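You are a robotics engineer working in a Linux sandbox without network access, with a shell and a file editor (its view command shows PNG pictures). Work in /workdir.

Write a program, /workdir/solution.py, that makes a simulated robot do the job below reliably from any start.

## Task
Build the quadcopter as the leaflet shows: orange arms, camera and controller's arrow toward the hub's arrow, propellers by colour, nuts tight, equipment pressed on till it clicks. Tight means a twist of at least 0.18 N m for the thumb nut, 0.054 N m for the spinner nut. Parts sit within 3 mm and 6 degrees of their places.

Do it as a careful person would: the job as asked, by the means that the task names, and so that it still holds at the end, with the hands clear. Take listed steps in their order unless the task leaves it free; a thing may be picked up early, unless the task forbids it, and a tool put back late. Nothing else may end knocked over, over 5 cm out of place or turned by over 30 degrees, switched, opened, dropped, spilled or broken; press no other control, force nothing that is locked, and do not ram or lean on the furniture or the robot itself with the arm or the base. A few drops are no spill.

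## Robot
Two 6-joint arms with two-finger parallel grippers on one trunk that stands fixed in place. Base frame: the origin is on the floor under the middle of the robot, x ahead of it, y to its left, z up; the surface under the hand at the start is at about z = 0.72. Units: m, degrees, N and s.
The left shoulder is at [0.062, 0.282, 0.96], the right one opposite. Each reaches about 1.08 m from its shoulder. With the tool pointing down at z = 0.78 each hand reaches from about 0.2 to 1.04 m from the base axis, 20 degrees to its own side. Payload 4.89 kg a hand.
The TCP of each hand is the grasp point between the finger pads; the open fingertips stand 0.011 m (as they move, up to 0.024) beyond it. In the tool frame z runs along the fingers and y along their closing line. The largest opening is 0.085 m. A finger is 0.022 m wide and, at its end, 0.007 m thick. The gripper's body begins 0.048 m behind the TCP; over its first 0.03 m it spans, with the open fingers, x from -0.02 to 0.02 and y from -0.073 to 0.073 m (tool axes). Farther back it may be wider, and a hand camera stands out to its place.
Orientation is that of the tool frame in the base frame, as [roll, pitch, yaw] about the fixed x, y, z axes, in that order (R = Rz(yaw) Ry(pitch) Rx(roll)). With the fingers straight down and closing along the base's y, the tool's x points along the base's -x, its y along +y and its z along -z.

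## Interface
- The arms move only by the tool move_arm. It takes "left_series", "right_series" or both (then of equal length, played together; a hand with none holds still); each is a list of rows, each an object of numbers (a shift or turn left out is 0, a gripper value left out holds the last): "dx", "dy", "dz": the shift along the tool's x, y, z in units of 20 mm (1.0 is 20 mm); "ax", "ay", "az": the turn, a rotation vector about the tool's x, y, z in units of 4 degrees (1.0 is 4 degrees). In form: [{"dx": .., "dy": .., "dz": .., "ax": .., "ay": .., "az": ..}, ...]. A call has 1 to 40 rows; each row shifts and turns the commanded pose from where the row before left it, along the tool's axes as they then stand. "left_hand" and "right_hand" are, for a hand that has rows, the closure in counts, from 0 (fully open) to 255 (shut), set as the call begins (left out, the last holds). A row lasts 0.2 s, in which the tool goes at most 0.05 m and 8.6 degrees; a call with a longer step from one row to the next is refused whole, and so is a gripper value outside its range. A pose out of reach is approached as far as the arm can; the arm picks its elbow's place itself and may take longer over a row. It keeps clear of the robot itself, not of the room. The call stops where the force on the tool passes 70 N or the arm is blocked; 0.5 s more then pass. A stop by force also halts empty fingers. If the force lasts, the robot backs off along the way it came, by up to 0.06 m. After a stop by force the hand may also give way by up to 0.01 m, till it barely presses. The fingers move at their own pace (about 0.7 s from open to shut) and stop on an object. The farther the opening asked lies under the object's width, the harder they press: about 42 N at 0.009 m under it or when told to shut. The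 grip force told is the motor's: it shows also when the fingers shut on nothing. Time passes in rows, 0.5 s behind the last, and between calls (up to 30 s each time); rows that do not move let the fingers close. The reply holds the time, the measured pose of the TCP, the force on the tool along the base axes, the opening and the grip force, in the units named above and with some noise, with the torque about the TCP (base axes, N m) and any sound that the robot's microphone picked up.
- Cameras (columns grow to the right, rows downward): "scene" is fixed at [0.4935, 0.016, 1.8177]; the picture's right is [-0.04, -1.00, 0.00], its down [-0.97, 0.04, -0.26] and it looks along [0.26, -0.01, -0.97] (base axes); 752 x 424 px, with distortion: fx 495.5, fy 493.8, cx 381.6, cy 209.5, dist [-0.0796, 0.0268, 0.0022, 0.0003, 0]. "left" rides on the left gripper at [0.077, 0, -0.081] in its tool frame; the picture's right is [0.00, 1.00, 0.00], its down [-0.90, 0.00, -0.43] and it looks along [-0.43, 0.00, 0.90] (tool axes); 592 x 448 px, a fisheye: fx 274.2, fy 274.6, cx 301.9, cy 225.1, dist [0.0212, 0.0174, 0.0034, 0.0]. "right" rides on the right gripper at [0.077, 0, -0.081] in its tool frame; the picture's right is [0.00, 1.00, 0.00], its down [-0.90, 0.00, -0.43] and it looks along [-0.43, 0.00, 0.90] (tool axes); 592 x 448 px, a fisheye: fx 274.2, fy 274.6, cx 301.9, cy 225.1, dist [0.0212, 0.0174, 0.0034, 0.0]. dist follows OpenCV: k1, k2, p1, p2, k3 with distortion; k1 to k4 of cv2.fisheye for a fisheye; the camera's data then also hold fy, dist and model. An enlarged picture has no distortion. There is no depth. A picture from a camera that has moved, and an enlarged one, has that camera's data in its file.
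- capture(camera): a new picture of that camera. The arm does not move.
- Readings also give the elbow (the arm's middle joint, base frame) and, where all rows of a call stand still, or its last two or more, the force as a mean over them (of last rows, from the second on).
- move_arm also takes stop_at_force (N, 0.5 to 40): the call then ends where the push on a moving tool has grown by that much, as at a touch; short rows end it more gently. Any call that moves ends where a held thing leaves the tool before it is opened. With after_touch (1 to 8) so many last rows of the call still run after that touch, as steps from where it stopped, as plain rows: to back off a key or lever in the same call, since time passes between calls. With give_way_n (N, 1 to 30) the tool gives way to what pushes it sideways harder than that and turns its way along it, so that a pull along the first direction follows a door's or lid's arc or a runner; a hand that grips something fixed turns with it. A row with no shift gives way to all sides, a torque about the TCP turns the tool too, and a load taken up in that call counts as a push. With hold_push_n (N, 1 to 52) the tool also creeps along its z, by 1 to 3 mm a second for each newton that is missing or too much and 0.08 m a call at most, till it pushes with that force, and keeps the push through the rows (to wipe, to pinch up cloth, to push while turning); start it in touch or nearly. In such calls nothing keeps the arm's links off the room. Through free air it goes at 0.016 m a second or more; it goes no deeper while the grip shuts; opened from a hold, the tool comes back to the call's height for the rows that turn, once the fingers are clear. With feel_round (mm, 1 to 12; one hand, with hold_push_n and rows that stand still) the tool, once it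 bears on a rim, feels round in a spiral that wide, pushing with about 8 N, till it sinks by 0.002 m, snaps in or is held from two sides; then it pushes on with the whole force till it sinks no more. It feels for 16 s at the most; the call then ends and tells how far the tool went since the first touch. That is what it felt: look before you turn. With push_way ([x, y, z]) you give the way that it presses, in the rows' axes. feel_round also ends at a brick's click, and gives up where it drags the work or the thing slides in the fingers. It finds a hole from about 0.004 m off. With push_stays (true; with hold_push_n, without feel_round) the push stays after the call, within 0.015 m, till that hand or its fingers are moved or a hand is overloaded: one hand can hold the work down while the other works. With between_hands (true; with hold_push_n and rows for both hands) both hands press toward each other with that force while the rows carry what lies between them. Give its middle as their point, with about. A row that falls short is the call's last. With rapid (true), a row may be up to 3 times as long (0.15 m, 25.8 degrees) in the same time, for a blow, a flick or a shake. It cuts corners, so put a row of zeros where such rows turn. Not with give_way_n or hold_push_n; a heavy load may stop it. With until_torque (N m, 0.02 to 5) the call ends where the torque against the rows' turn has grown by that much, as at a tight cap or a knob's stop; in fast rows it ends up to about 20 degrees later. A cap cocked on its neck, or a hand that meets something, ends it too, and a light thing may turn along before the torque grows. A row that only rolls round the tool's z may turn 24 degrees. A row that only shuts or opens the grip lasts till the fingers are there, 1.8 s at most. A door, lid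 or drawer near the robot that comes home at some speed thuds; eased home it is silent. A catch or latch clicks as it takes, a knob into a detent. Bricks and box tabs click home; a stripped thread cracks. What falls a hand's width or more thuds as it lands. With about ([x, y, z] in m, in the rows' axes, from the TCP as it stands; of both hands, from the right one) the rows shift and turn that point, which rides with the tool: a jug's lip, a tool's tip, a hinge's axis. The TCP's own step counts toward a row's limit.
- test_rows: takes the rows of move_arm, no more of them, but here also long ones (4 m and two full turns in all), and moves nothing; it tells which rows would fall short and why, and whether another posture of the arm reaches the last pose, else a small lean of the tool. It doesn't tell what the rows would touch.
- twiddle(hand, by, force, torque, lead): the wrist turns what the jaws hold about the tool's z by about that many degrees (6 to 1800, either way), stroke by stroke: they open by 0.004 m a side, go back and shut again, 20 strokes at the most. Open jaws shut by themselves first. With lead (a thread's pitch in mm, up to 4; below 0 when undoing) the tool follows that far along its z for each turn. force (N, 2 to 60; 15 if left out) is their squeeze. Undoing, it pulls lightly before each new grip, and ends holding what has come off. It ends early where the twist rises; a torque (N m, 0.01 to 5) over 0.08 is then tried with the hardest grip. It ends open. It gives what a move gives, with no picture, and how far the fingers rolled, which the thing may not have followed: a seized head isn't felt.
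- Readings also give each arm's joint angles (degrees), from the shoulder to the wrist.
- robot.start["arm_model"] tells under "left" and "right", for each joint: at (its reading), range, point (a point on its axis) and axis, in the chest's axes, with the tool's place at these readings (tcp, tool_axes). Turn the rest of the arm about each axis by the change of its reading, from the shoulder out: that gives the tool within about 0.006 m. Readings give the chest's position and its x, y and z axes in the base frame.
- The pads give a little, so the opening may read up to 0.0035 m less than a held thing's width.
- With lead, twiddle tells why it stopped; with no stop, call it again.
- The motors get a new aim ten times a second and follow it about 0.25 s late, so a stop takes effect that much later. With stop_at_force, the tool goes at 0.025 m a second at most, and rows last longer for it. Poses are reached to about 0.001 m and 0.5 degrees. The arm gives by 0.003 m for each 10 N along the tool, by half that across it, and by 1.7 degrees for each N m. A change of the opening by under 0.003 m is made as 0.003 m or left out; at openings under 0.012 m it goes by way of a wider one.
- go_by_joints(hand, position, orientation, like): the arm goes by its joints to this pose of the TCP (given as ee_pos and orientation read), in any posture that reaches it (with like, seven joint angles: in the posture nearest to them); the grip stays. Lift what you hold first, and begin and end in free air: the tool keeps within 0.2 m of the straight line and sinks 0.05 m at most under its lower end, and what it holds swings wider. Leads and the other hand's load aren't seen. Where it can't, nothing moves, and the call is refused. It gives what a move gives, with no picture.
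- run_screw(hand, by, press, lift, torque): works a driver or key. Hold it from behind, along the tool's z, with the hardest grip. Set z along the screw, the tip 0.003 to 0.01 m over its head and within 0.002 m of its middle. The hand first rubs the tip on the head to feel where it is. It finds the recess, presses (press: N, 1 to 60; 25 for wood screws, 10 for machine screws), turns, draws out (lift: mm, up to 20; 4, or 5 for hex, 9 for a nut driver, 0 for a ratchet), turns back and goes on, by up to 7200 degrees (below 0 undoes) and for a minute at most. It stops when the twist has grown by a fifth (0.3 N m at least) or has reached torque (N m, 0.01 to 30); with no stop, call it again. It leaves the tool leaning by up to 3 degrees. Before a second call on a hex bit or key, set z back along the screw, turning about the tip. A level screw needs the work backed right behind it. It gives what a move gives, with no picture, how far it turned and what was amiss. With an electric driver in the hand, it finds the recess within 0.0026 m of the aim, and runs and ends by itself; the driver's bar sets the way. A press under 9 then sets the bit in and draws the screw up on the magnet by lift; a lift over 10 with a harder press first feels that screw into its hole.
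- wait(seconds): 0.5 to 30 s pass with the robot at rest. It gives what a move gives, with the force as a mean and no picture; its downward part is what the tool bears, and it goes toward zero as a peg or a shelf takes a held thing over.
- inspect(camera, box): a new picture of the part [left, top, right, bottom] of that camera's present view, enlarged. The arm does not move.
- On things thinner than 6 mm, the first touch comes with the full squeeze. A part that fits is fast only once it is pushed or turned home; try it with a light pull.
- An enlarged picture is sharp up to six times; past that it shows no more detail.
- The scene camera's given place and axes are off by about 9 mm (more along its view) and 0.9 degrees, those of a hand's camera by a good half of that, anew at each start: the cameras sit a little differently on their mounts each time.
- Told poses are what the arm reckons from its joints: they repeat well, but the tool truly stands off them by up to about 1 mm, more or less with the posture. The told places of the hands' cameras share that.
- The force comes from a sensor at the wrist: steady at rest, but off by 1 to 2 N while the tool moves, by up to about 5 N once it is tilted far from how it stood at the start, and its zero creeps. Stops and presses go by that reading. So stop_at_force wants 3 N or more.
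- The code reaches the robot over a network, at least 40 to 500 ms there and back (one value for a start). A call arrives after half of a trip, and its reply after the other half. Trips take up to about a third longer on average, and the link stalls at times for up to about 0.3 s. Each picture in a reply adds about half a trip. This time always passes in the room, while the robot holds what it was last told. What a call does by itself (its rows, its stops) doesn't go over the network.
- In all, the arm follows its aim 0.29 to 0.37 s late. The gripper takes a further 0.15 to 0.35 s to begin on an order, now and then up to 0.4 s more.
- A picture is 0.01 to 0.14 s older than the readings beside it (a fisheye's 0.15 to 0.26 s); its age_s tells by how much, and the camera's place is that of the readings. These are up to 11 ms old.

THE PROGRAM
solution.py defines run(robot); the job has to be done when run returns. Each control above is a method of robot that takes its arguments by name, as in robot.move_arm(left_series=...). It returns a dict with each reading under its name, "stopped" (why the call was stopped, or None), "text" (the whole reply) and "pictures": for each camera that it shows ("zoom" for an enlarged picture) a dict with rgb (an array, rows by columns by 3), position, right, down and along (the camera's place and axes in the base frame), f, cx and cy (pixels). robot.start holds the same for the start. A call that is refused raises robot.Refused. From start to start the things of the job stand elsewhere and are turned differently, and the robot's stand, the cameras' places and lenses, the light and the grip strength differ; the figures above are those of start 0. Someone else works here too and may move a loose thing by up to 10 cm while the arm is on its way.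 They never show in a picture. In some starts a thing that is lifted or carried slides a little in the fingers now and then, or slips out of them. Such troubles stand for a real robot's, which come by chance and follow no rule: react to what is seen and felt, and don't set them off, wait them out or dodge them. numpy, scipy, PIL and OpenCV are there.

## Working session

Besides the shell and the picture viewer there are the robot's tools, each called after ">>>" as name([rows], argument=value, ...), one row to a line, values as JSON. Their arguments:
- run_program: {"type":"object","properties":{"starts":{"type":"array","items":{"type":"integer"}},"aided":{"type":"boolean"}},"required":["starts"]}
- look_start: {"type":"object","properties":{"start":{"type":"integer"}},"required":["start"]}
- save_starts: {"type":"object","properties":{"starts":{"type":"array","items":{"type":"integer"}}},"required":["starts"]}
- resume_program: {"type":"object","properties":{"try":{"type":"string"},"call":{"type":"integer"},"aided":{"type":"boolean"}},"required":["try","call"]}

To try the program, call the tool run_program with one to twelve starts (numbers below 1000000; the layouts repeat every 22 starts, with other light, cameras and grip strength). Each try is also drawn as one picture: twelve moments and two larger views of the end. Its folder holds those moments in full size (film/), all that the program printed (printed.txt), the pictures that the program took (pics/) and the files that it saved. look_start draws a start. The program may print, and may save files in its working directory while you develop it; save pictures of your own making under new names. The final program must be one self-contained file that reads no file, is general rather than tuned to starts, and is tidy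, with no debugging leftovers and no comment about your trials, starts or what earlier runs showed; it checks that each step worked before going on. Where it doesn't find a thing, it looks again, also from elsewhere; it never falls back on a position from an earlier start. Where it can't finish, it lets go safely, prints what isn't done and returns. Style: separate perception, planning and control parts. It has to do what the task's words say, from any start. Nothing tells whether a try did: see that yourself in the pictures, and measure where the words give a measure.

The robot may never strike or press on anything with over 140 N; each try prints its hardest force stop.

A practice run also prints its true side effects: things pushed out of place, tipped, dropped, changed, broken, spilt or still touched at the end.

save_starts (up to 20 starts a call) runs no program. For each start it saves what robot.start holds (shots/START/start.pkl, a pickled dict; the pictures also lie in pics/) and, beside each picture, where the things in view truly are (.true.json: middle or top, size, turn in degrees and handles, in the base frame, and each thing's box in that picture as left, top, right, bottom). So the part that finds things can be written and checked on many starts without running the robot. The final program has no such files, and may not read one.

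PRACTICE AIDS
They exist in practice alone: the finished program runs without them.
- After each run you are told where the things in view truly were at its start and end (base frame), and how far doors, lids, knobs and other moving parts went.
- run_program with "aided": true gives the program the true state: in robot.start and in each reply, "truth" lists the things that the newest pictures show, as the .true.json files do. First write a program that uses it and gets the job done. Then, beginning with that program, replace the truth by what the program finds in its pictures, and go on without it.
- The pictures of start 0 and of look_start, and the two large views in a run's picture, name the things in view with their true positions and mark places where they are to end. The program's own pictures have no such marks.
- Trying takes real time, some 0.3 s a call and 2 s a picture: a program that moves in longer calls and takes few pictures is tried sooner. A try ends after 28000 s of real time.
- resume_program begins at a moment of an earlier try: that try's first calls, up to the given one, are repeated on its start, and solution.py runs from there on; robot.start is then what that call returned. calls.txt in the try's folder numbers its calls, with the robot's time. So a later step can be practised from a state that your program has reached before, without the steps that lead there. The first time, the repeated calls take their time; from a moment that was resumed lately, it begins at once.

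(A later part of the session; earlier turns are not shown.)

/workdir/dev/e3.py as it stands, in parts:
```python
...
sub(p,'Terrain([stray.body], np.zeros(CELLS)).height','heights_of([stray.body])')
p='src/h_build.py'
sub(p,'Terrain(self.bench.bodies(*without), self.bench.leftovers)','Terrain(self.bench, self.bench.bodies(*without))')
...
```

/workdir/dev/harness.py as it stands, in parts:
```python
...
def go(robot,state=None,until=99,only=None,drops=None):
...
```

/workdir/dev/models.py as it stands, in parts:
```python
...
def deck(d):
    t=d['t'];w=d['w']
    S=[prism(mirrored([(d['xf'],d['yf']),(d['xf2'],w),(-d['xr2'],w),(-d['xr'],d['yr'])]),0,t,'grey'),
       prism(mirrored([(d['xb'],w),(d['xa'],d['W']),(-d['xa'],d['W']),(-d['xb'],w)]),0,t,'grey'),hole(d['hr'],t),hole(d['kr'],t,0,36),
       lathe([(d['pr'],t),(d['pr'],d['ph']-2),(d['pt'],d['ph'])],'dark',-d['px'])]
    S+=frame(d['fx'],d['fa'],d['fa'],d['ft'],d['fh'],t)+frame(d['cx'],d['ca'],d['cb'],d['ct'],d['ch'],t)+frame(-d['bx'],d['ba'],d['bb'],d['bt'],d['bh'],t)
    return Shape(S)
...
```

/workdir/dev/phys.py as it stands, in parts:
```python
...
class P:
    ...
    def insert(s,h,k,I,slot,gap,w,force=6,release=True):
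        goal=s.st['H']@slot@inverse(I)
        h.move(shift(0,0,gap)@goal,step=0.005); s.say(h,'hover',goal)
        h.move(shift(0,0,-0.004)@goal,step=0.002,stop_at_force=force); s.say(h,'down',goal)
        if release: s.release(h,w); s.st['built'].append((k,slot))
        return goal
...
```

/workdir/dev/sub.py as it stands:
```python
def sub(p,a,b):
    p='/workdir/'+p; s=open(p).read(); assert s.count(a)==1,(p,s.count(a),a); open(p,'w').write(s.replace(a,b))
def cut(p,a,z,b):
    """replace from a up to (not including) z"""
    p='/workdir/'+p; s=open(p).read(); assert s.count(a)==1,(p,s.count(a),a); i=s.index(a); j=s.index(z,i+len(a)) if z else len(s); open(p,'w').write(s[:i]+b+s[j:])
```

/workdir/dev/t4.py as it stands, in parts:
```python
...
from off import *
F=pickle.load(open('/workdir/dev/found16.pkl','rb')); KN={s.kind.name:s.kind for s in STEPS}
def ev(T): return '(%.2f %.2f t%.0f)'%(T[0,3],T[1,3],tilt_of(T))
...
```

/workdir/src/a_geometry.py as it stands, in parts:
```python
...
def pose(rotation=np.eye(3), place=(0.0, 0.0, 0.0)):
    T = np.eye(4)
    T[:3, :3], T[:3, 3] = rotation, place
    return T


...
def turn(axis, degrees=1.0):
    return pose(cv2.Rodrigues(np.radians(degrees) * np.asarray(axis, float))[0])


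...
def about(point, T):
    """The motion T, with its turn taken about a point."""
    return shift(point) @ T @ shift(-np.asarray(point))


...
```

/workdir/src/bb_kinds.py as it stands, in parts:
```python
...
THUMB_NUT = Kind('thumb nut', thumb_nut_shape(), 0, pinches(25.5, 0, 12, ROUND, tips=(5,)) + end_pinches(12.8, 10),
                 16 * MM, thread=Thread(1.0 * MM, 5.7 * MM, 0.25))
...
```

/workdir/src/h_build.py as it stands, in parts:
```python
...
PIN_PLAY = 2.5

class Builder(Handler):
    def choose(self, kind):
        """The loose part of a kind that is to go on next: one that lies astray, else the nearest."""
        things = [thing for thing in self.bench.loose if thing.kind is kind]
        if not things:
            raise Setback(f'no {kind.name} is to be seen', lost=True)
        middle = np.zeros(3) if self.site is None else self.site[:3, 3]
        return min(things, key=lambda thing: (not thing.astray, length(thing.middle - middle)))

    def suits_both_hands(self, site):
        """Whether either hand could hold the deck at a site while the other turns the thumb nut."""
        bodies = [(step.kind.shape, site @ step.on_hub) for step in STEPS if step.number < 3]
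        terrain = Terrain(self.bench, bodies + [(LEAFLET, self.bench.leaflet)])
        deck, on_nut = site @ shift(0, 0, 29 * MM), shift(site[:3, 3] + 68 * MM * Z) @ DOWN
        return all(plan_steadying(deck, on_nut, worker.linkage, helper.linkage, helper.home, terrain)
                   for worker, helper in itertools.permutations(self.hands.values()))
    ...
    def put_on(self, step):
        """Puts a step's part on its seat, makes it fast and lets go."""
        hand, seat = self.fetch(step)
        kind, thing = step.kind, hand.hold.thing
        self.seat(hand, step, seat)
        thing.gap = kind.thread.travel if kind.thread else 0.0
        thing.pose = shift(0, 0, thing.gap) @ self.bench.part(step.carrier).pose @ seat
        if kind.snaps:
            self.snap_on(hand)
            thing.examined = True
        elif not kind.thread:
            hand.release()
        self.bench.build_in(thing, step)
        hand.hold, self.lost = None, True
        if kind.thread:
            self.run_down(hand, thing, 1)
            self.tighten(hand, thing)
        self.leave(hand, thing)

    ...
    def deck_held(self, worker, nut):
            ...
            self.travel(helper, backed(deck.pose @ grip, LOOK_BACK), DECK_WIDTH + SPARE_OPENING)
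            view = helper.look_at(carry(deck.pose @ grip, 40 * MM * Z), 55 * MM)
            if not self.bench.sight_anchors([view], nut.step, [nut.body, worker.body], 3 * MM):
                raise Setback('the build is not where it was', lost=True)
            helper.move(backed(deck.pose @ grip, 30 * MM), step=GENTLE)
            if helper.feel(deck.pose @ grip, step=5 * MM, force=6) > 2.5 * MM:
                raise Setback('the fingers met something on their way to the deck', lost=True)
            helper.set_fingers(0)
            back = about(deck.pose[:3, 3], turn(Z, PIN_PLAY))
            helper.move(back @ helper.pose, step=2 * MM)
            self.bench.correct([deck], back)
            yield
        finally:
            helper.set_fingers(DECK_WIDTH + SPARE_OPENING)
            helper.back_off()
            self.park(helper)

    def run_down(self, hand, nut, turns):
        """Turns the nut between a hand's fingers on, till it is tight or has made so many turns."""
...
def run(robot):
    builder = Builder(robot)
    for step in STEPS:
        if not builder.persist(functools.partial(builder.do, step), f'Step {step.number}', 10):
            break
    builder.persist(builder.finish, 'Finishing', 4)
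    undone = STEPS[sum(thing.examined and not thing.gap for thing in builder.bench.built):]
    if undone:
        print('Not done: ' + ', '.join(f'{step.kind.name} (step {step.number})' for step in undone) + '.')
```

```bash
cd /workdir; python3 - <<'EOF'
import sys; sys.path.insert(0,'/workdir/dev')
from sub import *
sub('src/h_build.py','''class Builder(Handler):
''','''class Builder(Handler):
    """Does the leaflet's steps.  hub_lag: how far the thumb nut has dragged the hub round between the arms."""

    def __init__(self, robot):
        super().__init__(robot)
        self.hub_lag = 0.0

''')
sub('src/h_build.py','''            self.run_down(hand, thing, 1)
''','''            self.hub_lag = PIN_PLAY if kind is THUMB_NUT else 0.0
            self.run_down(hand, thing, 1)
''')
sub('src/h_build.py','''            back = about(deck.pose[:3, 3], turn(Z, PIN_PLAY))
''','''            back, self.hub_lag = about(deck.pose[:3, 3], turn(Z, self.hub_lag)), 0.0
''')
sub('src/h_build.py',"f'Step {step.number}', 10)","f'Step {step.number}', 14)")
EOF
python3 dev/lint.py | grep -v "unused local" | tail -1; (cd dev; python3 t4.py 5)
cat > solution.py <<'EOF'
import sys; sys.path.insert(0,'/workdir/dev')
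from harness import go
def run(robot): go(robot, drops=(lambda step: 0.0 if step.number<4 else 0.15 if step.number<8 else 0.35, 2))
EOF
```

```text
2704 lines; over 120: 0 max 120
5 site [ 0.61 -0.04] -90 built 20 takes 26 cpu 55 sim 1916
```

>>> run_program(starts=[68,71,72,73,76,78], aided=true)

```text
start 68: the program ran to its end; ended at 3363 s after 1155 calls; force stops 0; side effects: quad nut fr on the floor; picture: runs/028_start68/film.png
truly, at the start (base frame, m): quadcopter hub middle [0.722, -0.039, 0.743], turned 109.0 degrees; motor arm middle [0.586, 0.169, 0.748], turned 35.0 degrees; motor arm middle [0.702, 0.303, 0.755], turned -178.0 degrees; motor arm middle [0.695, 0.201, 0.748], turned 85.0 degrees; motor arm middle [0.576, 0.344, 0.748], turned -113.0 degrees; top deck middle [0.865, 0.367, 0.738], turned 169.0 degrees; small propeller middle [0.572, -0.199, 0.725], turned 69.0 degrees; small propeller middle [0.727, -0.398, 0.725], turned 25.0 degrees; small propeller middle [0.632, -0.314, 0.725], turned 4.0 degrees; small propeller middle [0.838, -0.482, 0.725], turned -15.0 degrees; thumb nut middle [0.836, 0.036, 0.726], turned -176.0 degrees; flight controller middle [0.757, -0.178, 0.727], turned 98.0 degrees; small battery middle [0.855, -0.047, 0.731], turned -146.0 degrees; nose camera middle [0.756, -0.25, 0.731], turned -70.0 degrees; snap canopy middle [1.037, -0.495, 0.734], turned -96.0 degrees; compass mast middle [0.751, 0.068, 0.734], turned -101.0 degrees
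truly, at the end (base frame, m): quadcopter hub middle [0.55, -0.042, 0.744], turned -1.0 degrees; motor arm middle [0.605, -0.098, 0.755], turned -45.0 degrees; motor arm middle [0.494, -0.097, 0.755], turned -135.0 degrees; motor arm middle [0.495, 0.014, 0.755], turned 136.0 degrees; motor arm middle [0.606, 0.013, 0.755], turned 45.0 degrees; top deck middle [0.55, -0.035, 0.757], turned 1.0 degrees; small propeller middle [0.461, -0.129, 0.776], turned -45.0 degrees; small propeller middle [0.637, -0.13, 0.776], turned 45.0 degrees; small propeller middle [0.638, 0.046, 0.776], turned -45.0 degrees; small propeller middle [0.462, 0.047, 0.776], turned 45.0 degrees; small battery middle [0.55, 0.01, 0.764], turned 1.0 degrees; nose camera middle [0.551, -0.129, 0.764], turned 0.0 degrees; snap canopy middle [0.55, -0.065, 0.767], turned 0.0 degrees; compass mast middle [0.549, 0.056, 0.779], turned -28.0 degrees; spinner nut middle [0.637, -0.13, 0.793], turned -48.0 degrees; spinner nut middle [0.462, -0.13, 0.793], turned -35.0 degrees
Step 9: dropped.
Step 9: the spinner nut is not where it was seen.
Step 9: no spinner nut is to be seen.
Step 9: the spinner nut is not where it was seen.
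Step 9: the spinner nut is not where it was seen.
Step 9: the spinner nut is not where it was seen.
Step 9: the spinner nut is not where it was seen.
Step 9: the spinner nut is not where it was seen.
Step 9: the spinner nut is not where it was seen.
Step 9: the spinner nut is not where it was seen.
Step 9: the spinner nut is not where it was seen.
Step 9: the spinner nut is not where it was seen.
Step 9: the spinner nut is not where it was seen.
Step 9: the spinner nut is not where it was seen.
Step 9: the spinner nut is not where it was seen.
Step 9: the spinner nut is not where it was seen.
Not done: spinner nut (step 9).

start 71: the program ran to its end; ended at 4663 s after 1614 calls; force stops 0; side effects: none; picture: runs/028_start71/film.png
truly, at the start (base frame, m): quadcopter hub middle [0.745, 0.023, 0.743], turned 122.0 degrees; motor arm middle [0.642, 0.146, 0.748], turned 174.0 degrees; motor arm middle [0.7, 0.326, 0.748], turned 4.0 degrees; motor arm middle [0.667, 0.258, 0.748], turned -3.0 degrees; motor arm middle [0.537, 0.338, 0.748], turned -89.0 degrees; top deck middle [0.921, 0.352, 0.74], turned 169.0 degrees; small propeller middle [0.812, -0.14, 0.725], turned -97.0 degrees; small propeller middle [0.817, -0.241, 0.725], turned 10.0 degrees; small propeller middle [0.57, -0.284, 0.725], turned -64.0 degrees; small propeller middle [0.726, -0.291, 0.725], turned 2.0 degrees; thumb nut middle [0.858, 0.052, 0.726], turned -88.0 degrees; flight controller middle [0.899, -0.011, 0.727], turned 139.0 degrees; small battery middle [0.981, -0.37, 0.731], turned -81.0 degrees; nose camera middle [1.014, -0.3, 0.731], turned -111.0 degrees; snap canopy middle [0.803, -0.441, 0.734], turned 102.0 degrees; compass mast middle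 [0.89, 0.163, 0.734], turned 71.0 degrees
truly, at the end (base frame, m): quadcopter hub middle [0.568, -0.054, 0.744], turned 178.0 degrees; motor arm middle [0.514, 0.003, 0.755], turned 134.0 degrees; motor arm middle [0.625, 0.001, 0.755], turned 45.0 degrees; motor arm middle [0.623, -0.11, 0.755], turned -45.0 degrees; motor arm middle [0.511, -0.107, 0.755], turned -137.0 degrees; top deck middle [0.568, -0.061, 0.757], turned -180.0 degrees; small propeller middle [0.477, -0.139, 0.776], turned 133.0 degrees; small propeller middle [0.657, -0.143, 0.776], turned 46.0 degrees; small propeller middle [0.657, 0.034, 0.776], turned -45.0 degrees; small propeller middle [0.482, 0.035, 0.776], turned 58.0 degrees; small battery middle [0.568, -0.106, 0.764], turned 0.0 degrees; nose camera middle [0.568, 0.033, 0.764], turned -180.0 degrees; snap canopy middle [0.568, -0.03, 0.767], turned 180.0 degrees; compass mast middle [0.569, -0.152, 0.779], turned 105.0 degrees; spinner nut middle [0.482, 0.036, 0.793], turned 42.0 degrees; spinner nut middle [0.657, 0.034, 0.793], turned -38.0 degrees
Step 4: dropped.
Step 5: dropped.
Step 5: dropped.
Step 5: the controller is not where it was seen.
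Step 6: dropped.
Step 8: dropped.
Step 9: dropped.
Step 9: the spinner nut is not where it was seen.
Step 9: the spinner nut is not where it was seen.
Step 9: the spinner nut is not where it was seen.
Step 9: the spinner nut is not where it was seen.
Step 9: the spinner nut is not where it was seen.
Step 9: the spinner nut is not where it was seen.
Step 9: the spinner nut is not where it was seen.
Step 9: the spinner nut is not where it was seen.
Step 9: the spinner nut is not where it was seen.
Step 9: the spinner nut is not where it was seen.
Step 9: the spinner nut is not where it was seen.
Step 9: the spinner nut is not where it was seen.
Step 9: the spinner nut is not where it was seen.
Step 9: the spinner nut is not where it was seen.
Step 9: the spinner nut is not where it was seen.
Step 9: the spinner nut is not where it was seen.
Not done: spinner nut (step 9).

start 72: the program ran to its end; ended at 3447 s after 1060 calls; force stops 0; side effects: none; picture: runs/028_start72/film.png
truly, at the start (base frame, m): quadcopter hub middle [0.738, -0.004, 0.743], turned 2.0 degrees; motor arm middle [0.606, 0.054, 0.748], turned 87.0 degrees; motor arm middle [0.438, 0.237, 0.748], turned 7.0 degrees; motor arm middle [0.721, 0.316, 0.755], turned -175.0 degrees; motor arm middle [0.585, 0.347, 0.748], turned 70.0 degrees; top deck middle [0.885, 0.353, 0.74], turned 0.0 degrees; small propeller middle [0.634, -0.144, 0.725], turned 133.0 degrees; small propeller middle [0.589, -0.318, 0.725], turned -2.0 degrees; small propeller middle [0.621, -0.257, 0.725], turned -16.0 degrees; small propeller middle [0.592, -0.423, 0.725], turned 153.0 degrees; thumb nut middle [0.863, 0.112, 0.726], turned -108.0 degrees; flight controller middle [0.84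, -0.148, 0.727], turned 150.0 degrees; small battery middle [0.775, 0.131, 0.731], turned 23.0 degrees; nose camera middle [0.868, -0.281, 0.731], turned -59.0 degrees; snap canopy middle [0.907, -0.449, 0.734], turned -84.0 degrees; compass mast middle [1.032, -0.295, 0.734], turned 107.0 degrees
truly, at the end (base frame, m): quadcopter hub middle [0.522, 0.059, 0.744], turned -9.0 degrees; motor arm middle [0.459, 0.013, 0.755], turned -144.0 degrees; motor arm middle [0.568, -0.004, 0.755], turned -54.0 degrees; motor arm middle [0.475, 0.122, 0.755], turned 128.0 degrees; motor arm middle [0.584, 0.106, 0.755], turned 38.0 degrees; top deck middle [0.523, 0.065, 0.757], turned -7.0 degrees; small propeller middle [0.421, -0.014, 0.776], turned 126.0 degrees; small propeller middle [0.595, -0.042, 0.776], turned 34.0 degrees; small propeller middle [0.621, 0.134, 0.776], turned 128.0 degrees; small propeller middle [0.446, 0.158, 0.776], turned -142.0 degrees; small battery middle [0.529, 0.11, 0.764], turned -7.0 degrees; nose camera middle [0.512, -0.028, 0.764], turned -7.0 degrees; snap canopy middle [0.519, 0.035, 0.767], turned -7.0 degrees; compass mast middle [0.534, 0.156, 0.779], turned 145.0 degrees; spinner nut middle [0.446, 0.158, 0.793], turned -11.0 degrees; spinner nut middle [0.595, -0.042, 0.793], turned 137.0 degrees
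Step 5: the fingers did not close on the controller as they should.
Step 5: the controller is not where it was seen.
Step 8: dropped.
Step 8: dropped.
Step 9: dropped.
Step 9: the left hand did not get where it should.
Step 9: something lies where the spinner nut was to be put.
Step 9: the fingers did not close on the spinner nut as they should.
Step 9: dropped.
Step 9: the spinner nut is not where it was seen.

start 73: the program ran to its end; ended at 4081 s after 1607 calls; force stops 0; side effects: none; picture: runs/028_start73/film.png
truly, at the start (base frame, m): quadcopter hub middle [0.714, -0.046, 0.743], turned -85.0 degrees; motor arm middle [0.585, 0.096, 0.748], turned 113.0 degrees; motor arm middle [0.537, 0.389, 0.748], turned 9.0 degrees; motor arm middle [0.652, 0.232, 0.755], turned 175.0 degrees; motor arm middle [0.71, 0.427, 0.748], turned 158.0 degrees; top deck middle [0.86, 0.363, 0.736], turned 18.0 degrees; small propeller middle [0.65, -0.182, 0.725], turned 123.0 degrees; small propeller middle [0.617, -0.381, 0.725], turned 15.0 degrees; small propeller middle [0.475, -0.238, 0.725], turned -41.0 degrees; small propeller middle [0.711, -0.481, 0.725], turned -20.0 degrees; thumb nut middle [0.782, 0.1, 0.726], turned -79.0 degrees; flight controller middle [0.789, -0.27, 0.727], turned -153.0 degrees; small battery middle [0.851, -0.484, 0.731], turned -94.0 degrees; nose camera middle [0.896, -0.329, 0.731], turned -5.0 degrees; snap canopy middle [0.976, -0.347, 0.734], turned 0.0 degrees; compass mast middle [0.81, -0.165, 0.734], turned 122.0 degrees
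truly, at the end (base frame, m): quadcopter hub middle [0.594, 0.04, 0.744], turned 33.0 degrees; motor arm middle [0.671, 0.022, 0.755], turned -14.0 degrees; motor arm middle [0.578, -0.037, 0.755], turned -102.0 degrees; motor arm middle [0.517, 0.056, 0.755], turned 169.0 degrees; motor arm middle [0.612, 0.117, 0.755], turned 77.0 degrees; top deck middle [0.591, 0.046, 0.757], turned 35.0 degrees; small propeller middle [0.569, -0.082, 0.776], turned 168.0 degrees; small propeller middle [0.716, 0.011, 0.776], turned 63.0 degrees; small propeller middle [0.623, 0.161, 0.776], turned -14.0 degrees; small propeller middle [0.471, 0.065, 0.776], turned 79.0 degrees; small battery middle [0.566, 0.083, 0.764], turned 35.0 degrees; nose camera middle [0.644, -0.031, 0.764], turned 34.0 degrees; snap canopy middle [0.608, 0.021, 0.767], turned 35.0 degrees; compass mast middle [0.54, 0.121, 0.779], turned 134.0 degrees; spinner nut middle [0.716, 0.011, 0.793], turned 7.0 degrees; spinner nut middle [0.825, -0.343, 0.729], turned 53.0 degrees
Step 4: dropped.
Step 5: dropped.
Step 5: the controller is not where it was seen.
Step 5: the controller is not where it was seen.
Step 5: the controller is not where it was seen.
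Step 5: the controller is not where it was seen.
Step 7: dropped.
Step 8: dropped.
Step 8: dropped.
Step 9: dropped.
Step 9: dropped.
Step 9: the spinner nut is not where it was seen.
Step 9: the spinner nut is not where it was seen.
Step 9: the spinner nut is not where it was seen.
Step 9: the spinner nut is not where it was seen.
Step 9: the spinner nut is not where it was seen.
Step 9: the spinner nut is not where it was seen.
Step 9: the spinner nut is not where it was seen.
Step 9: the spinner nut is not where it was seen.
Step 9: the spinner nut is not where it was seen.
Step 9: the spinner nut is not where it was seen.
Step 9: the spinner nut is not where it was seen.
Step 9: the spinner nut is not where it was seen.
Step 9: the spinner nut is not where it was seen.
Not done: spinner nut (step 9), spinner nut (step 9), spinner nut (step 9).

start 76: the program ran to its end; ended at 2211 s after 939 calls; force stops 0; side effects: none; picture: runs/028_start76/film.png
truly, at the start (base frame, m): quadcopter hub middle [0.755, 0.069, 0.743], turned 43.0 degrees; motor arm middle [0.551, 0.171, 0.748], turned 26.0 degrees; motor arm middle [0.714, 0.373, 0.755], turned 179.0 degrees; motor arm middle [0.713, 0.313, 0.755], turned 179.0 degrees; motor arm middle [0.554, 0.304, 0.748], turned -73.0 degrees; top deck middle [0.919, 0.312, 0.74], turned -155.0 degrees; small propeller middle [0.681, -0.141, 0.725], turned 81.0 degrees; small propeller middle [0.554, -0.292, 0.725], turned -56.0 degrees; small propeller middle [0.706, -0.248, 0.725], turned -1.0 degrees; small propeller middle [0.811, -0.415, 0.725], turned 176.0 degrees; thumb nut middle [0.816, -0.045, 0.726], turned 98.0 degrees; flight controller middle [0.889, -0.099, 0.727], turned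 -131.0 degrees; small battery middle [0.795, -0.13, 0.731], turned 23.0 degrees; nose camera middle [0.883, -0.268, 0.731], turned -124.0 degrees; snap canopy middle [0.687, -0.33, 0.734], turned -12.0 degrees; compass mast middle [0.957, -0.341, 0.734], turned -14.0 degrees
truly, at the end (base frame, m): quadcopter hub middle [0.462, -0.159, 0.744], turned -3.0 degrees; motor arm middle [0.515, -0.217, 0.755], turned -47.0 degrees; motor arm middle [0.404, -0.211, 0.755], turned -138.0 degrees; motor arm middle [0.52, -0.106, 0.755], turned 43.0 degrees; motor arm middle [0.409, -0.101, 0.755], turned 133.0 degrees; top deck middle [0.462, -0.153, 0.757], turned -2.0 degrees; small propeller middle [0.369, -0.242, 0.776], turned 132.0 degrees; small propeller middle [0.547, -0.251, 0.776], turned 43.0 degrees; small propeller middle [0.621, -0.026, 0.729], turned -48.0 degrees; small propeller middle [0.378, -0.067, 0.776], turned -138.0 degrees; small battery middle [0.464, -0.107, 0.764], turned 178.0 degrees; nose camera middle [0.459, -0.246, 0.764], turned -2.0 degrees; snap canopy middle [0.461, -0.183, 0.767], turned -2.0 degrees; compass mast middle [0.465, -0.062, 0.779], turned -93.0 degrees; spinner nut middle [0.882, -0.162, 0.731], turned -79.0 degrees; spinner nut middle [0.866, -0.212, 0.729], turned -111.0 degrees
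Step 8: dropped.
Step 8: dropped.
Step 8: there is no way to take the white propeller.
Step 8: there is no way to take the white propeller.
Step 8: there is no way to take the white propeller.
Step 8: there is no way to take the white propeller.
Step 8: there is no way to take the white propeller.
Step 8: there is no way to take the white propeller.
Step 8: there is no way to take the white propeller.
Step 8: there is no way to take the white propeller.
Step 8: there is no way to take the white propeller.
Step 8: there is no way to take the white propeller.
Step 8: there is no way to take the white propeller.
Step 8: there is no way to take the white propeller.
Step 8: there is no way to take the white propeller.
Not done: white propeller (step 8), spinner nut (step 9), spinner nut (step 9), spinner nut (step 9), spinner nut (step 9).

start 78: the program ran to its end; ended at 3604 s after 1192 calls; force stops 0; side effects: none; picture: runs/028_start78/film.png
truly, at the start (base frame, m): quadcopter hub middle [0.874, -0.12, 0.743], turned -75.0 degrees; motor arm middle [0.767, 0.062, 0.748], turned 89.0 degrees; motor arm middle [0.732, 0.266, 0.748], turned 177.0 degrees; motor arm middle [0.724, 0.194, 0.748], turned -11.0 degrees; motor arm middle [0.574, 0.323, 0.748], turned -22.0 degrees; top deck middle [1.072, 0.212, 0.731], turned -93.0 degrees; small propeller middle [0.771, -0.241, 0.725], turned -2.0 degrees; small propeller middle [0.818, -0.407, 0.725], turned -4.0 degrees; small propeller middle [0.867, -0.31, 0.725], turned 22.0 degrees; small propeller middle [0.794, -0.45, 0.725], turned 0.0 degrees; thumb nut middle [0.878, 0.058, 0.726], turned -125.0 degrees; flight controller middle [0.99, -0.215, 0.727], turned 131.0 degrees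; small battery middle [0.68, -0.569, 0.731], turned -76.0 degrees; nose camera middle [1.043, -0.37, 0.731], turned -5.0 degrees; snap canopy middle [0.872, -0.556, 0.734], turned 117.0 degrees; compass mast middle [0.971, -0.004, 0.734], turned -112.0 degrees
truly, at the end (base frame, m): quadcopter hub middle [0.589, 0.033, 0.744], turned 175.0 degrees; motor arm middle [0.539, 0.093, 0.755], turned 130.0 degrees; motor arm middle [0.649, 0.084, 0.755], turned 40.0 degrees; motor arm middle [0.639, -0.027, 0.755], turned -50.0 degrees; motor arm middle [0.528, -0.016, 0.755], turned -142.0 degrees; top deck middle [0.588, 0.026, 0.757], turned 176.0 degrees; small propeller middle [0.684, 0.113, 0.776], turned -46.0 degrees; small propeller middle [0.509, 0.129, 0.776], turned 41.0 degrees; small propeller middle [0.492, -0.043, 0.776], turned -52.0 degrees; small propeller middle [0.669, -0.062, 0.776], turned 40.0 degrees; small battery middle [0.586, -0.019, 0.764], turned -4.0 degrees; nose camera middle [0.594, 0.12, 0.764], turned 176.0 degrees; snap canopy middle [0.59, 0.057, 0.767], turned 176.0 degrees; compass mast middle [0.583, -0.064, 0.779], turned -39.0 degrees; spinner nut middle [0.509, 0.128, 0.793], turned -83.0 degrees; spinner nut middle [0.685, 0.113, 0.793], turned -29.0 degrees
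Step 8: dropped.
Step 9: dropped.
Step 9: the spinner nut is not where it was seen.
Step 9: dropped.
Step 9: the spinner nut is not where it was seen.
Step 9: the spinner nut is not where it was seen.
Step 9: the spinner nut is not where it was seen.
Step 9: the spinner nut is not where it was seen.
Step 9: dropped.
```

```bash
cd /workdir; for s in 71 73; do echo == $s; n=$(grep -n "DROP spinner" runs/028_start$s/log.txt | tail -1 | cut -d: -f1); tail -n +$n runs/028_start$s/log.txt | grep -v "follow\|STEP\|SETBACK\|stock" | cut -c1-130 | head -24; ls runs/028_start$s/keep | grep stock | tail -14 | tr '\n' ' '; done; echo == 76;  n=$(grep -n "DROP" runs/028_start76/log.txt | tail -1 | cut -d: -f1); tail -n +$n runs/028_start76/log.txt | grep -v "follow\|STEP\|stock" | cut -c1-150 | head -22
```

```text
== 71
 963 2661 DROP spinner nut r 114 z 110
 990 2705    locate spinner nut #253 q0.09 at [362.8 -68.1 731.5] tr - cpu5
 994 2726    identify spinner nut #255 q0.02 at [487.0 83.5 729.0] moved [-13.0 13.3 -1.9] tr - cpu2
 994 2726    locate spinner nut #256 q0.05 at [506.6 72.1 720.1] tr - cpu2
1019 2769    locate spinner nut #259 q0.11 at [375.2 54.0 773.3] tr - cpu5
1023 2791    identify spinner nut #261 q0.48 at [919.3 -167.4 729.0] moved [0.2 3.4 -0.0] tr - cpu2
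1023 2791   TAKE spinner nut right [3.0 -0.0 5.5] lean 0/0 skew 0 open 34 to [714.6 100.6 729.0] t90
1026 2808    reach_for spinnernut #262 q0.47 [-0.0 -0.1 0.0] [0.0 0.0 -0.7] tr -
1029 2816    shut 18.0 F [-0.3 2.2 0.6]
1030 2816    sight_grip spinnernut #263 q0.49 [0.1 -0.3 -0.0] [0.2 0.0 -0.0] tr -
1033 2825    held #264 q0.50 [-0.0 -0.0 0.0] [-0.0 0.0 0.0] tr - 
1036 2831    lower from [0.3 0.1 10.1] to [0.6 0.4 0.0] touch F [-0.3 1.4 1.3]
1043 2850    identify spinner nut #265 q0.40 at [711.3 102.6 729.0] moved [-3.3 2.0 0.0] tr - cpu2
1043 2850   TAKE spinner nut left [2.1 0.0 11.2] lean 30/60 skew 0 open 34 to [720.0 110.0 720.0] t0
1045 2868    reach_for spinnernut #266 q0.26 [-0.3 -0.8 0.0] [0.0 -0.0 -0.5] tr -
1048 2875    shut 17.6 F [-0.5 0.8 -0.8]
1049 2875    sight_grip spinnernut #267 q0.30 [-0.1 -0.2 0.0] [0.5 -0.3 0.2] tr -
1052 2886    held #268 q0.43 [-0.0 -0.0 0.0] [-0.3 1.9 2.0] tr - 
1055 2892    lower from [0.2 0.1 9.6] to [0.3 0.1 -0.8] touch F [-1.3 1.2 -1.5]
1061 2905    identify spinner nut #269 q0.37 at [720.5 110.3 720.0] moved [0.5 0.3 0.0] tr - cpu2
1061 2905   TAKE spinner nut left [0.0 0.0 2.0] lean 0/0 skew 0 open 34 to [482.6 34.3 781.9] t0
1063 2912    reach_for spinnernut #270 q0.52 [0.2 -0.2 0.0] [-0.0 0.0 1.5] tr -
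1066 2920    shut 16.9 F [0.0 0.8 0.2]
1067 2920    sight_grip spinnernut #271 q0.36 [0.2 0.2 -0.1] [-0.2 0.1 -2.0] tr -
stock287.pkl stock319.pkl stock325.pkl stock331.pkl stock337.pkl stock343.pkl stock349.pkl stock355.pkl stock361.pkl stock367.pkl stock373.pkl stock379.pkl stock385.pkl stock391.pkl == 73
1199 3246 DROP spinner nut r 81 z 91
1226 3284    locate spinner nut #305 q0.28 at [578.7 -39.3 757.4] tr - cpu4
1232 3306    identify spinner nut #307 q0.13 at [567.7 -31.1 732.4] moved [7.5 6.8 -34.5] tr - cpu3
1232 3306    locate spinner nut #308 q0.14 at [582.2 -37.4 757.0] tr - cpu4
1257 3348    locate spinner nut #311 q0.26 at [564.6 -37.5 764.7] tr - cpu4
1263 3370    identify spinner nut #313 q0.12 at [567.3 -32.8 732.4] moved [3.4 4.1 -30.4] tr - cpu3
1263 3370    locate spinner nut #314 q0.14 at [565.9 -37.7 764.6] tr - cpu4
1288 3411    locate spinner nut #317 q0.28 at [567.8 -34.0 756.1] tr - cpu5
1294 3435    identify spinner nut #319 q0.10 at [569.6 -38.0 732.4] moved [2.9 8.5 -29.6] tr - cpu2
1294 3435    locate spinner nut #320 q0.12 at [568.7 -34.7 755.8] tr - cpu4
1319 3474    locate spinner nut #323 q0.26 at [562.9 -37.0 757.7] tr - cpu4
1325 3497    identify spinner nut #325 q0.06 at [572.1 -32.7 729.0] moved [9.4 4.7 -30.2] tr - cpu3
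1325 3497    locate spinner nut #326 q0.12 at [561.9 -37.5 758.8] tr - cpu4
1350 3539    locate spinner nut #329 q0.24 at [577.9 -41.4 754.3] tr - cpu4
1356 3562    identify spinner nut #331 q0.12 at [567.5 -32.5 732.4] moved [8.7 3.4 -30.7] tr - cpu2
1356 3562    locate spinner nut #332 q0.14 at [579.1 -41.8 753.9] tr - cpu4
1381 3602    locate spinner nut #335 q0.28 at [572.5 -40.5 749.7] tr - cpu4
1387 3624    identify spinner nut #337 q0.05 at [570.4 -39.7 729.0] moved [3.5 -3.0 -30.2] tr - cpu2
1387 3624    locate spinner nut #338 q0.18 at [569.5 -41.7 748.8] tr - cpu4
1412 3664    locate spinner nut #341 q0.27 at [574.8 -38.8 754.8] tr - cpu4
1418 3687    identify spinner nut #343 q0.10 at [568.7 -42.0 732.4] moved [7.3 5.1 -35.4] tr - cpu3
1418 3687    locate spinner nut #344 q0.14 at [576.0 -38.4 755.2] tr - cpu3
1443 3728    locate spinner nut #347 q0.27 at [566.3 -34.2 753.0] tr - cpu5
1449 3751    identify spinner nut #349 q0.12 at [567.2 -33.0 732.4] moved [3.5 2.8 -30.7] tr - cpu3
stock281.pkl stock306.pkl stock312.pkl stock318.pkl stock324.pkl stock330.pkl stock336.pkl stock342.pkl stock348.pkl stock354.pkl stock360.pkl stock366.pkl stock372.pkl stock378.pkl == 76
 529 1407 DROP white propeller r 118 z 104
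 530 1409     move_arm ['heard: thud']
 530 1409 SETBACK dropped True
 560 1463    identify white propeller #157 q0.37 at [624.4 -22.8 727.0] moved [-0.0 1.7 0.0] tr [-0.4 -0.3 -0.2] y0 t71/74 cpu1
 562 1472    reach_for orangearm #158 q0.75 [-0.1 2.5 -0.0] [0.0 0.0 -0.6] tr [-0.4 1.0 0.7] y1 t0/0
 565 1479    shut 18.0 F [-0.4 -0.6 0.7]
 568 1487   SLIDE white propeller True [-49.3 -0.6 0.0] cpu2
 573 1501    identify white propeller #159 q0.37 at [624.5 -23.6 727.0] moved [0.0 -0.7 0.0] tr [-0.4 -1.0 -0.2] y-0 t71/74 cpu1
 576 1514    reach_for orangearm #160 q0.74 [-0.2 0.2 -0.0] [0.0 -0.0 -0.2] tr [-1.0 0.6 0.7] y0 t0/0
 579 1521    shut 18.0 F [-0.8 -0.1 0.2]
 582 1534   SLIDE white propeller True [-0.3 -139.4 0.0] cpu2
 588 1550    identify white propeller #161 q0.35 at [624.6 -23.5 727.0] moved [0.1 0.0 0.0] tr [-0.3 -0.9 -0.2] y-0 t71/74 cpu1
 588 1550 SETBACK there is no way to take the white propeller True
 617 1604    identify white propeller #165 q0.35 at [624.6 -23.2 727.0] moved [0.0 1.3 0.0] tr [-0.3 -0.6 -0.2] y-0 t71/74 cpu1
 617 1604 SETBACK there is no way to take the white propeller True
 646 1658    identify white propeller #169 q0.36 at [624.5 -23.6 727.0] moved [-0.1 1.0 0.1] tr [-0.4 -1.0 -0.2] y-0 t71/74 cpu1
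 646 1658 SETBACK there is no way to take the white propeller True
 675 1712    identify white propeller #173 q0.37 at [624.6 -23.5 727.0] moved [0.0 1.1 0.1] tr [-0.3 -0.9 -0.2] y-0 t71/74 cpu1
 675 1712 SETBACK there is no way to take the white propeller True
 704 1768    identify white propeller #177 q0.36 at [624.6 -23.5 727.0] moved [0.1 1.0 0.0] tr [-0.3 -0.9 -0.2] y-0 t71/74 cpu1
 704 1768 SETBACK there is no way to take the white propeller True
 733 1822    identify white propeller #181 q0.36 at [624.6 -23.5 727.0] moved [-0.3 1.1 0.1] tr [-0.3 -0.9 -0.2] y-0 t71/74 cpu1
```

```bash
cd /workdir; cat src/c_view.py | sed -n 1,150p
```

```text
# ======================================================================================
# Perception: pictures, edges and pose fitting
# ======================================================================================

def to_lab(rgb):
    """Lightness and colour, weighted so that shadows count for less than a change of colour."""
    return cv2.cvtColor(np.asarray(rgb, np.float32) / 255, cv2.COLOR_RGB2Lab) * np.float32([1, 1.6, 1.6])


LAB = to_lab([list(COLOURS.values())])[0]


def sample(image, pixels):
    flat = np.float32(pixels).reshape(-1, 2)
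    padded = np.zeros((-(-len(flat) // 1024) * 1024, 2), np.float32)
    padded[:len(flat)] = flat
    found = cv2.remap(image, padded.reshape(-1, 1024, 2), None, cv2.INTER_LINEAR, borderMode=cv2.BORDER_REPLICATE)
    return found.reshape((-1,) + image.shape[2:])[:len(flat)].reshape(pixels.shape[:-1] + image.shape[2:])


class View:
    """A picture with its lens and its camera's pose (axes: right, down, along)."""

    def __init__(self, picture, tool, mount, blockers=()):
        self.rgb = np.asarray(picture['rgb'])
        self.tool, self.camera, self.blockers = tool, tool @ mount, list(blockers)
        self.f = np.array([picture['f'], picture.get('fy', picture['f'])])
        self.centre = np.array([picture['cx'], picture['cy']])
        self.fisheye = np.asarray(picture['dist']) if picture.get('model') == 'fisheye' else None
        self.size, self.gradients = np.array(self.rgb.shape[1::-1]), {}

    def lab(self):
        return cv2.GaussianBlur(to_lab(self.rgb), (0, 0), 0.7)

    def slopes(self, blur):
        """The picture's gradients after blurring by some pixels, scaled so that a step keeps its strength."""
        blur = max(round(blur), 1.6)
        if blur not in self.gradients:
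            soft = cv2.GaussianBlur(self.lab, (0, 0), blur)
            self.gradients[blur] = [cv2.Sobel(soft, -1, 1 - k, k) * (blur / 12.8) for k in (0, 1)]
        return self.gradients[blur]

    @property
    def origin(self):
        return self.camera[:3, 3]

    @property
    def grid(self):
        return np.mgrid[:self.size[0], :self.size[1]].T

    def bend(self, angle):
        return angle * np.polyval(np.r_[self.fisheye[::-1], 1.0], angle ** 2)

    def project(self, points):
        P = carry(inverse(self.camera), points)
        if self.fisheye is None:
            return P[..., :2] / np.maximum(P[..., 2:], 1e-4) * self.f + self.centre
        r = np.maximum(np.linalg.norm(P[..., :2], axis=-1, keepdims=True), 1e-9)
        return P[..., :2] / r * self.bend(np.arctan2(r, P[..., 2:])) * self.f + self.centre

    def rays(self, pixels):
        m = (np.asarray(pixels, float) - self.centre) / self.f
        if self.fisheye is None:
            local = unit(np.concatenate([m, np.ones_like(m[..., :1])], -1))
        else:
            angles = np.linspace(0, 1.6, 400)
            a = np.interp(np.linalg.norm(m, axis=-1, keepdims=True), self.bend(angles), angles)
            local = np.concatenate([unit(m) * np.sin(a), np.cos(a)], -1)
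        return local @ self.camera[:3, :3].T

    def on_level(self, pixels, z):
        rays = self.rays(pixels)
        return self.origin + rays * (z - self.origin[2]) / np.minimum(rays[..., 2:], -1e-3)

    def inside(self, pixels, margin=3):
        ok = ((pixels >= margin) & (pixels <= self.size - 1 - margin)).all(-1)
        if self.fisheye is not None:
            ok &= np.linalg.norm((pixels - self.centre) / self.f, axis=-1) < 1.08
        return ok

    def pixel_size(self, point):
        """The length that one pixel covers at a point."""
        way = np.asarray(point) - self.origin
        across = unit(np.cross(way, self.camera[:3, 0])) * MM
        return MM / length(self.project(point + across) - self.project(point))


class Outline:
    """Points on the edges of a placed shape that a view shows, and the picture's edges near them."""

    def __init__(self, view, shape, T, others=(), spacing=4.0):
        self.view = view
        eye = carry(inverse(T), view.origin)
        a, b = shape.points[shape.ends[:, 0]], shape.points[shape.ends[:, 1]]
        facing = (shape.sides * (eye - a)[:, None]).sum(2) > 0
        edges = np.nonzero((facing[:, 0] != facing[:, 1]) | (facing[:, 0] & shape.sharp))[0]
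        spans = np.linalg.norm(view.project(carry(T, a[edges])) - view.project(carry(T, b[edges])), axis=1)
        run = np.r_[0, np.cumsum(np.minimum(spans, 900))]
        marks = np.arange(spacing / 2, run[-1], spacing)
        k = np.searchsorted(run, marks) - 1
        edge, share = edges[k], ((marks - run[k]) / (run[k + 1] - run[k]))[:, None]
        local = a[edge] * (1 - share) + b[edge] * share
        shown = view.inside(view.project(carry(T, local)), 5)
        edge, local = edge[shown], local[shown]

        points = carry(T, local)
        sight = points - view.origin
        depth = np.linalg.norm(sight, axis=1)
        along = unit(b[edge] - a[edge]) @ T[:3, :3].T
        pixel = view.pixel_size(carry(T, shape.middle))
        aside = unit(np.cross(along, sight)) * pixel * 1.2
        bodies = [(shape, T)] + list(others) + view.blockers
        far, colour, normal, owner = (np.stack(np.split(m, 2)) for m in cast(
            bodies, view.origin, unit(np.vstack([sight - aside, sight + aside]))))
        far = np.minimum(far, 9.0)
        near = 7 * pixel + np.where(shape.sharp[edge], 0.3, 2.5) * MM
        own = ((owner == 0) & (abs(far - depth) < near)).any(0)
        free = far.min(0) > depth - near
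        painted = colour[0] != colour[1]
        folded = ((normal[0] * normal[1]).sum(1) < 0.8) | (abs(far[0] - far[1]) > 12 * pixel + MM)
        keep = own & free & (painted | folded)

        self.local, self.pixels = local[keep], view.project(points[keep])
        tangent = unit(view.project(points[keep] + along[keep] * 1e-4) - self.pixels)
        self.normal = tangent[:, ::-1] * [1, -1]
        self.normal *= np.sign(((view.project(points[keep] + aside[keep]) - self.pixels) * self.normal).sum(1))[:, None]
        self.weight, colours = np.where(painted[keep], 1.0, 0.4), colour[:, keep]
        change = LAB[colours[1]] - LAB[colours[0]]
        self.change = unit(change)
        self.sure = np.clip(np.linalg.norm(change, axis=1) / 40, 0, 1) * (colours != COLOUR['steel']).all(0)
        self.found = self.strength = None

    def __len__(self):
        return len(self.local)

    def response(self, reach, step=1.0):
        """How much the picture looks like each edge, at offsets across it."""
        offsets = np.arange(-reach - 2 * step, reach + 2.5 * step, step)
        line = self.pixels[:, None] + self.normal[:, None] * offsets[None, :, None]
        tangent = (self.normal[:, ::-1] * [1, -1])[:, None]
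        profile = sum(sample(self.view.lab, line + k * tangent) for k in (-1.2, 0, 1.2)) / 3
        slope = (profile[:, 2:] - profile[:, :-2]) / (2 * step)
        size = np.linalg.norm(slope, axis=2)
        agree = (slope * self.change[:, None]).sum(2) / (size + 1e-6)
        return offsets[1:-1], size * (1 - 0.45 * self.sure[:, None] * (1 - agree)) * self.view.inside(line[:, 1:-1], 1)

    def search(self, reach):
```

```bash
cd /workdir; ls; wc -l src/*.py; cat solution.py; ls runs | tail -15
```

```text
dev
pics
runs
shots
solution.py
src
start0
v
   240 src/a_geometry.py
   108 src/b_parts.py
   165 src/bb_kinds.py
   300 src/c_view.py
   381 src/d_find.py
    79 src/da_stray.py
   193 src/dd_bench.py
    74 src/e_linkage.py
   448 src/f_plan.py
   155 src/g_hand.py
   560 src/h_build.py
  2703 total
import sys; sys.path.insert(0,'/workdir/dev')
from harness import go
def run(robot): go(robot, drops=(lambda step: 0.0 if step.number<4 else 0.15 if step.number<8 else 0.35, 2))
025_start33
026_start25
026_start33
027_start46
027_start50
027_start51
027_start54
027_start55
027_start59
028_start68
028_start71
028_start72
028_start73
028_start76
028_start78
```

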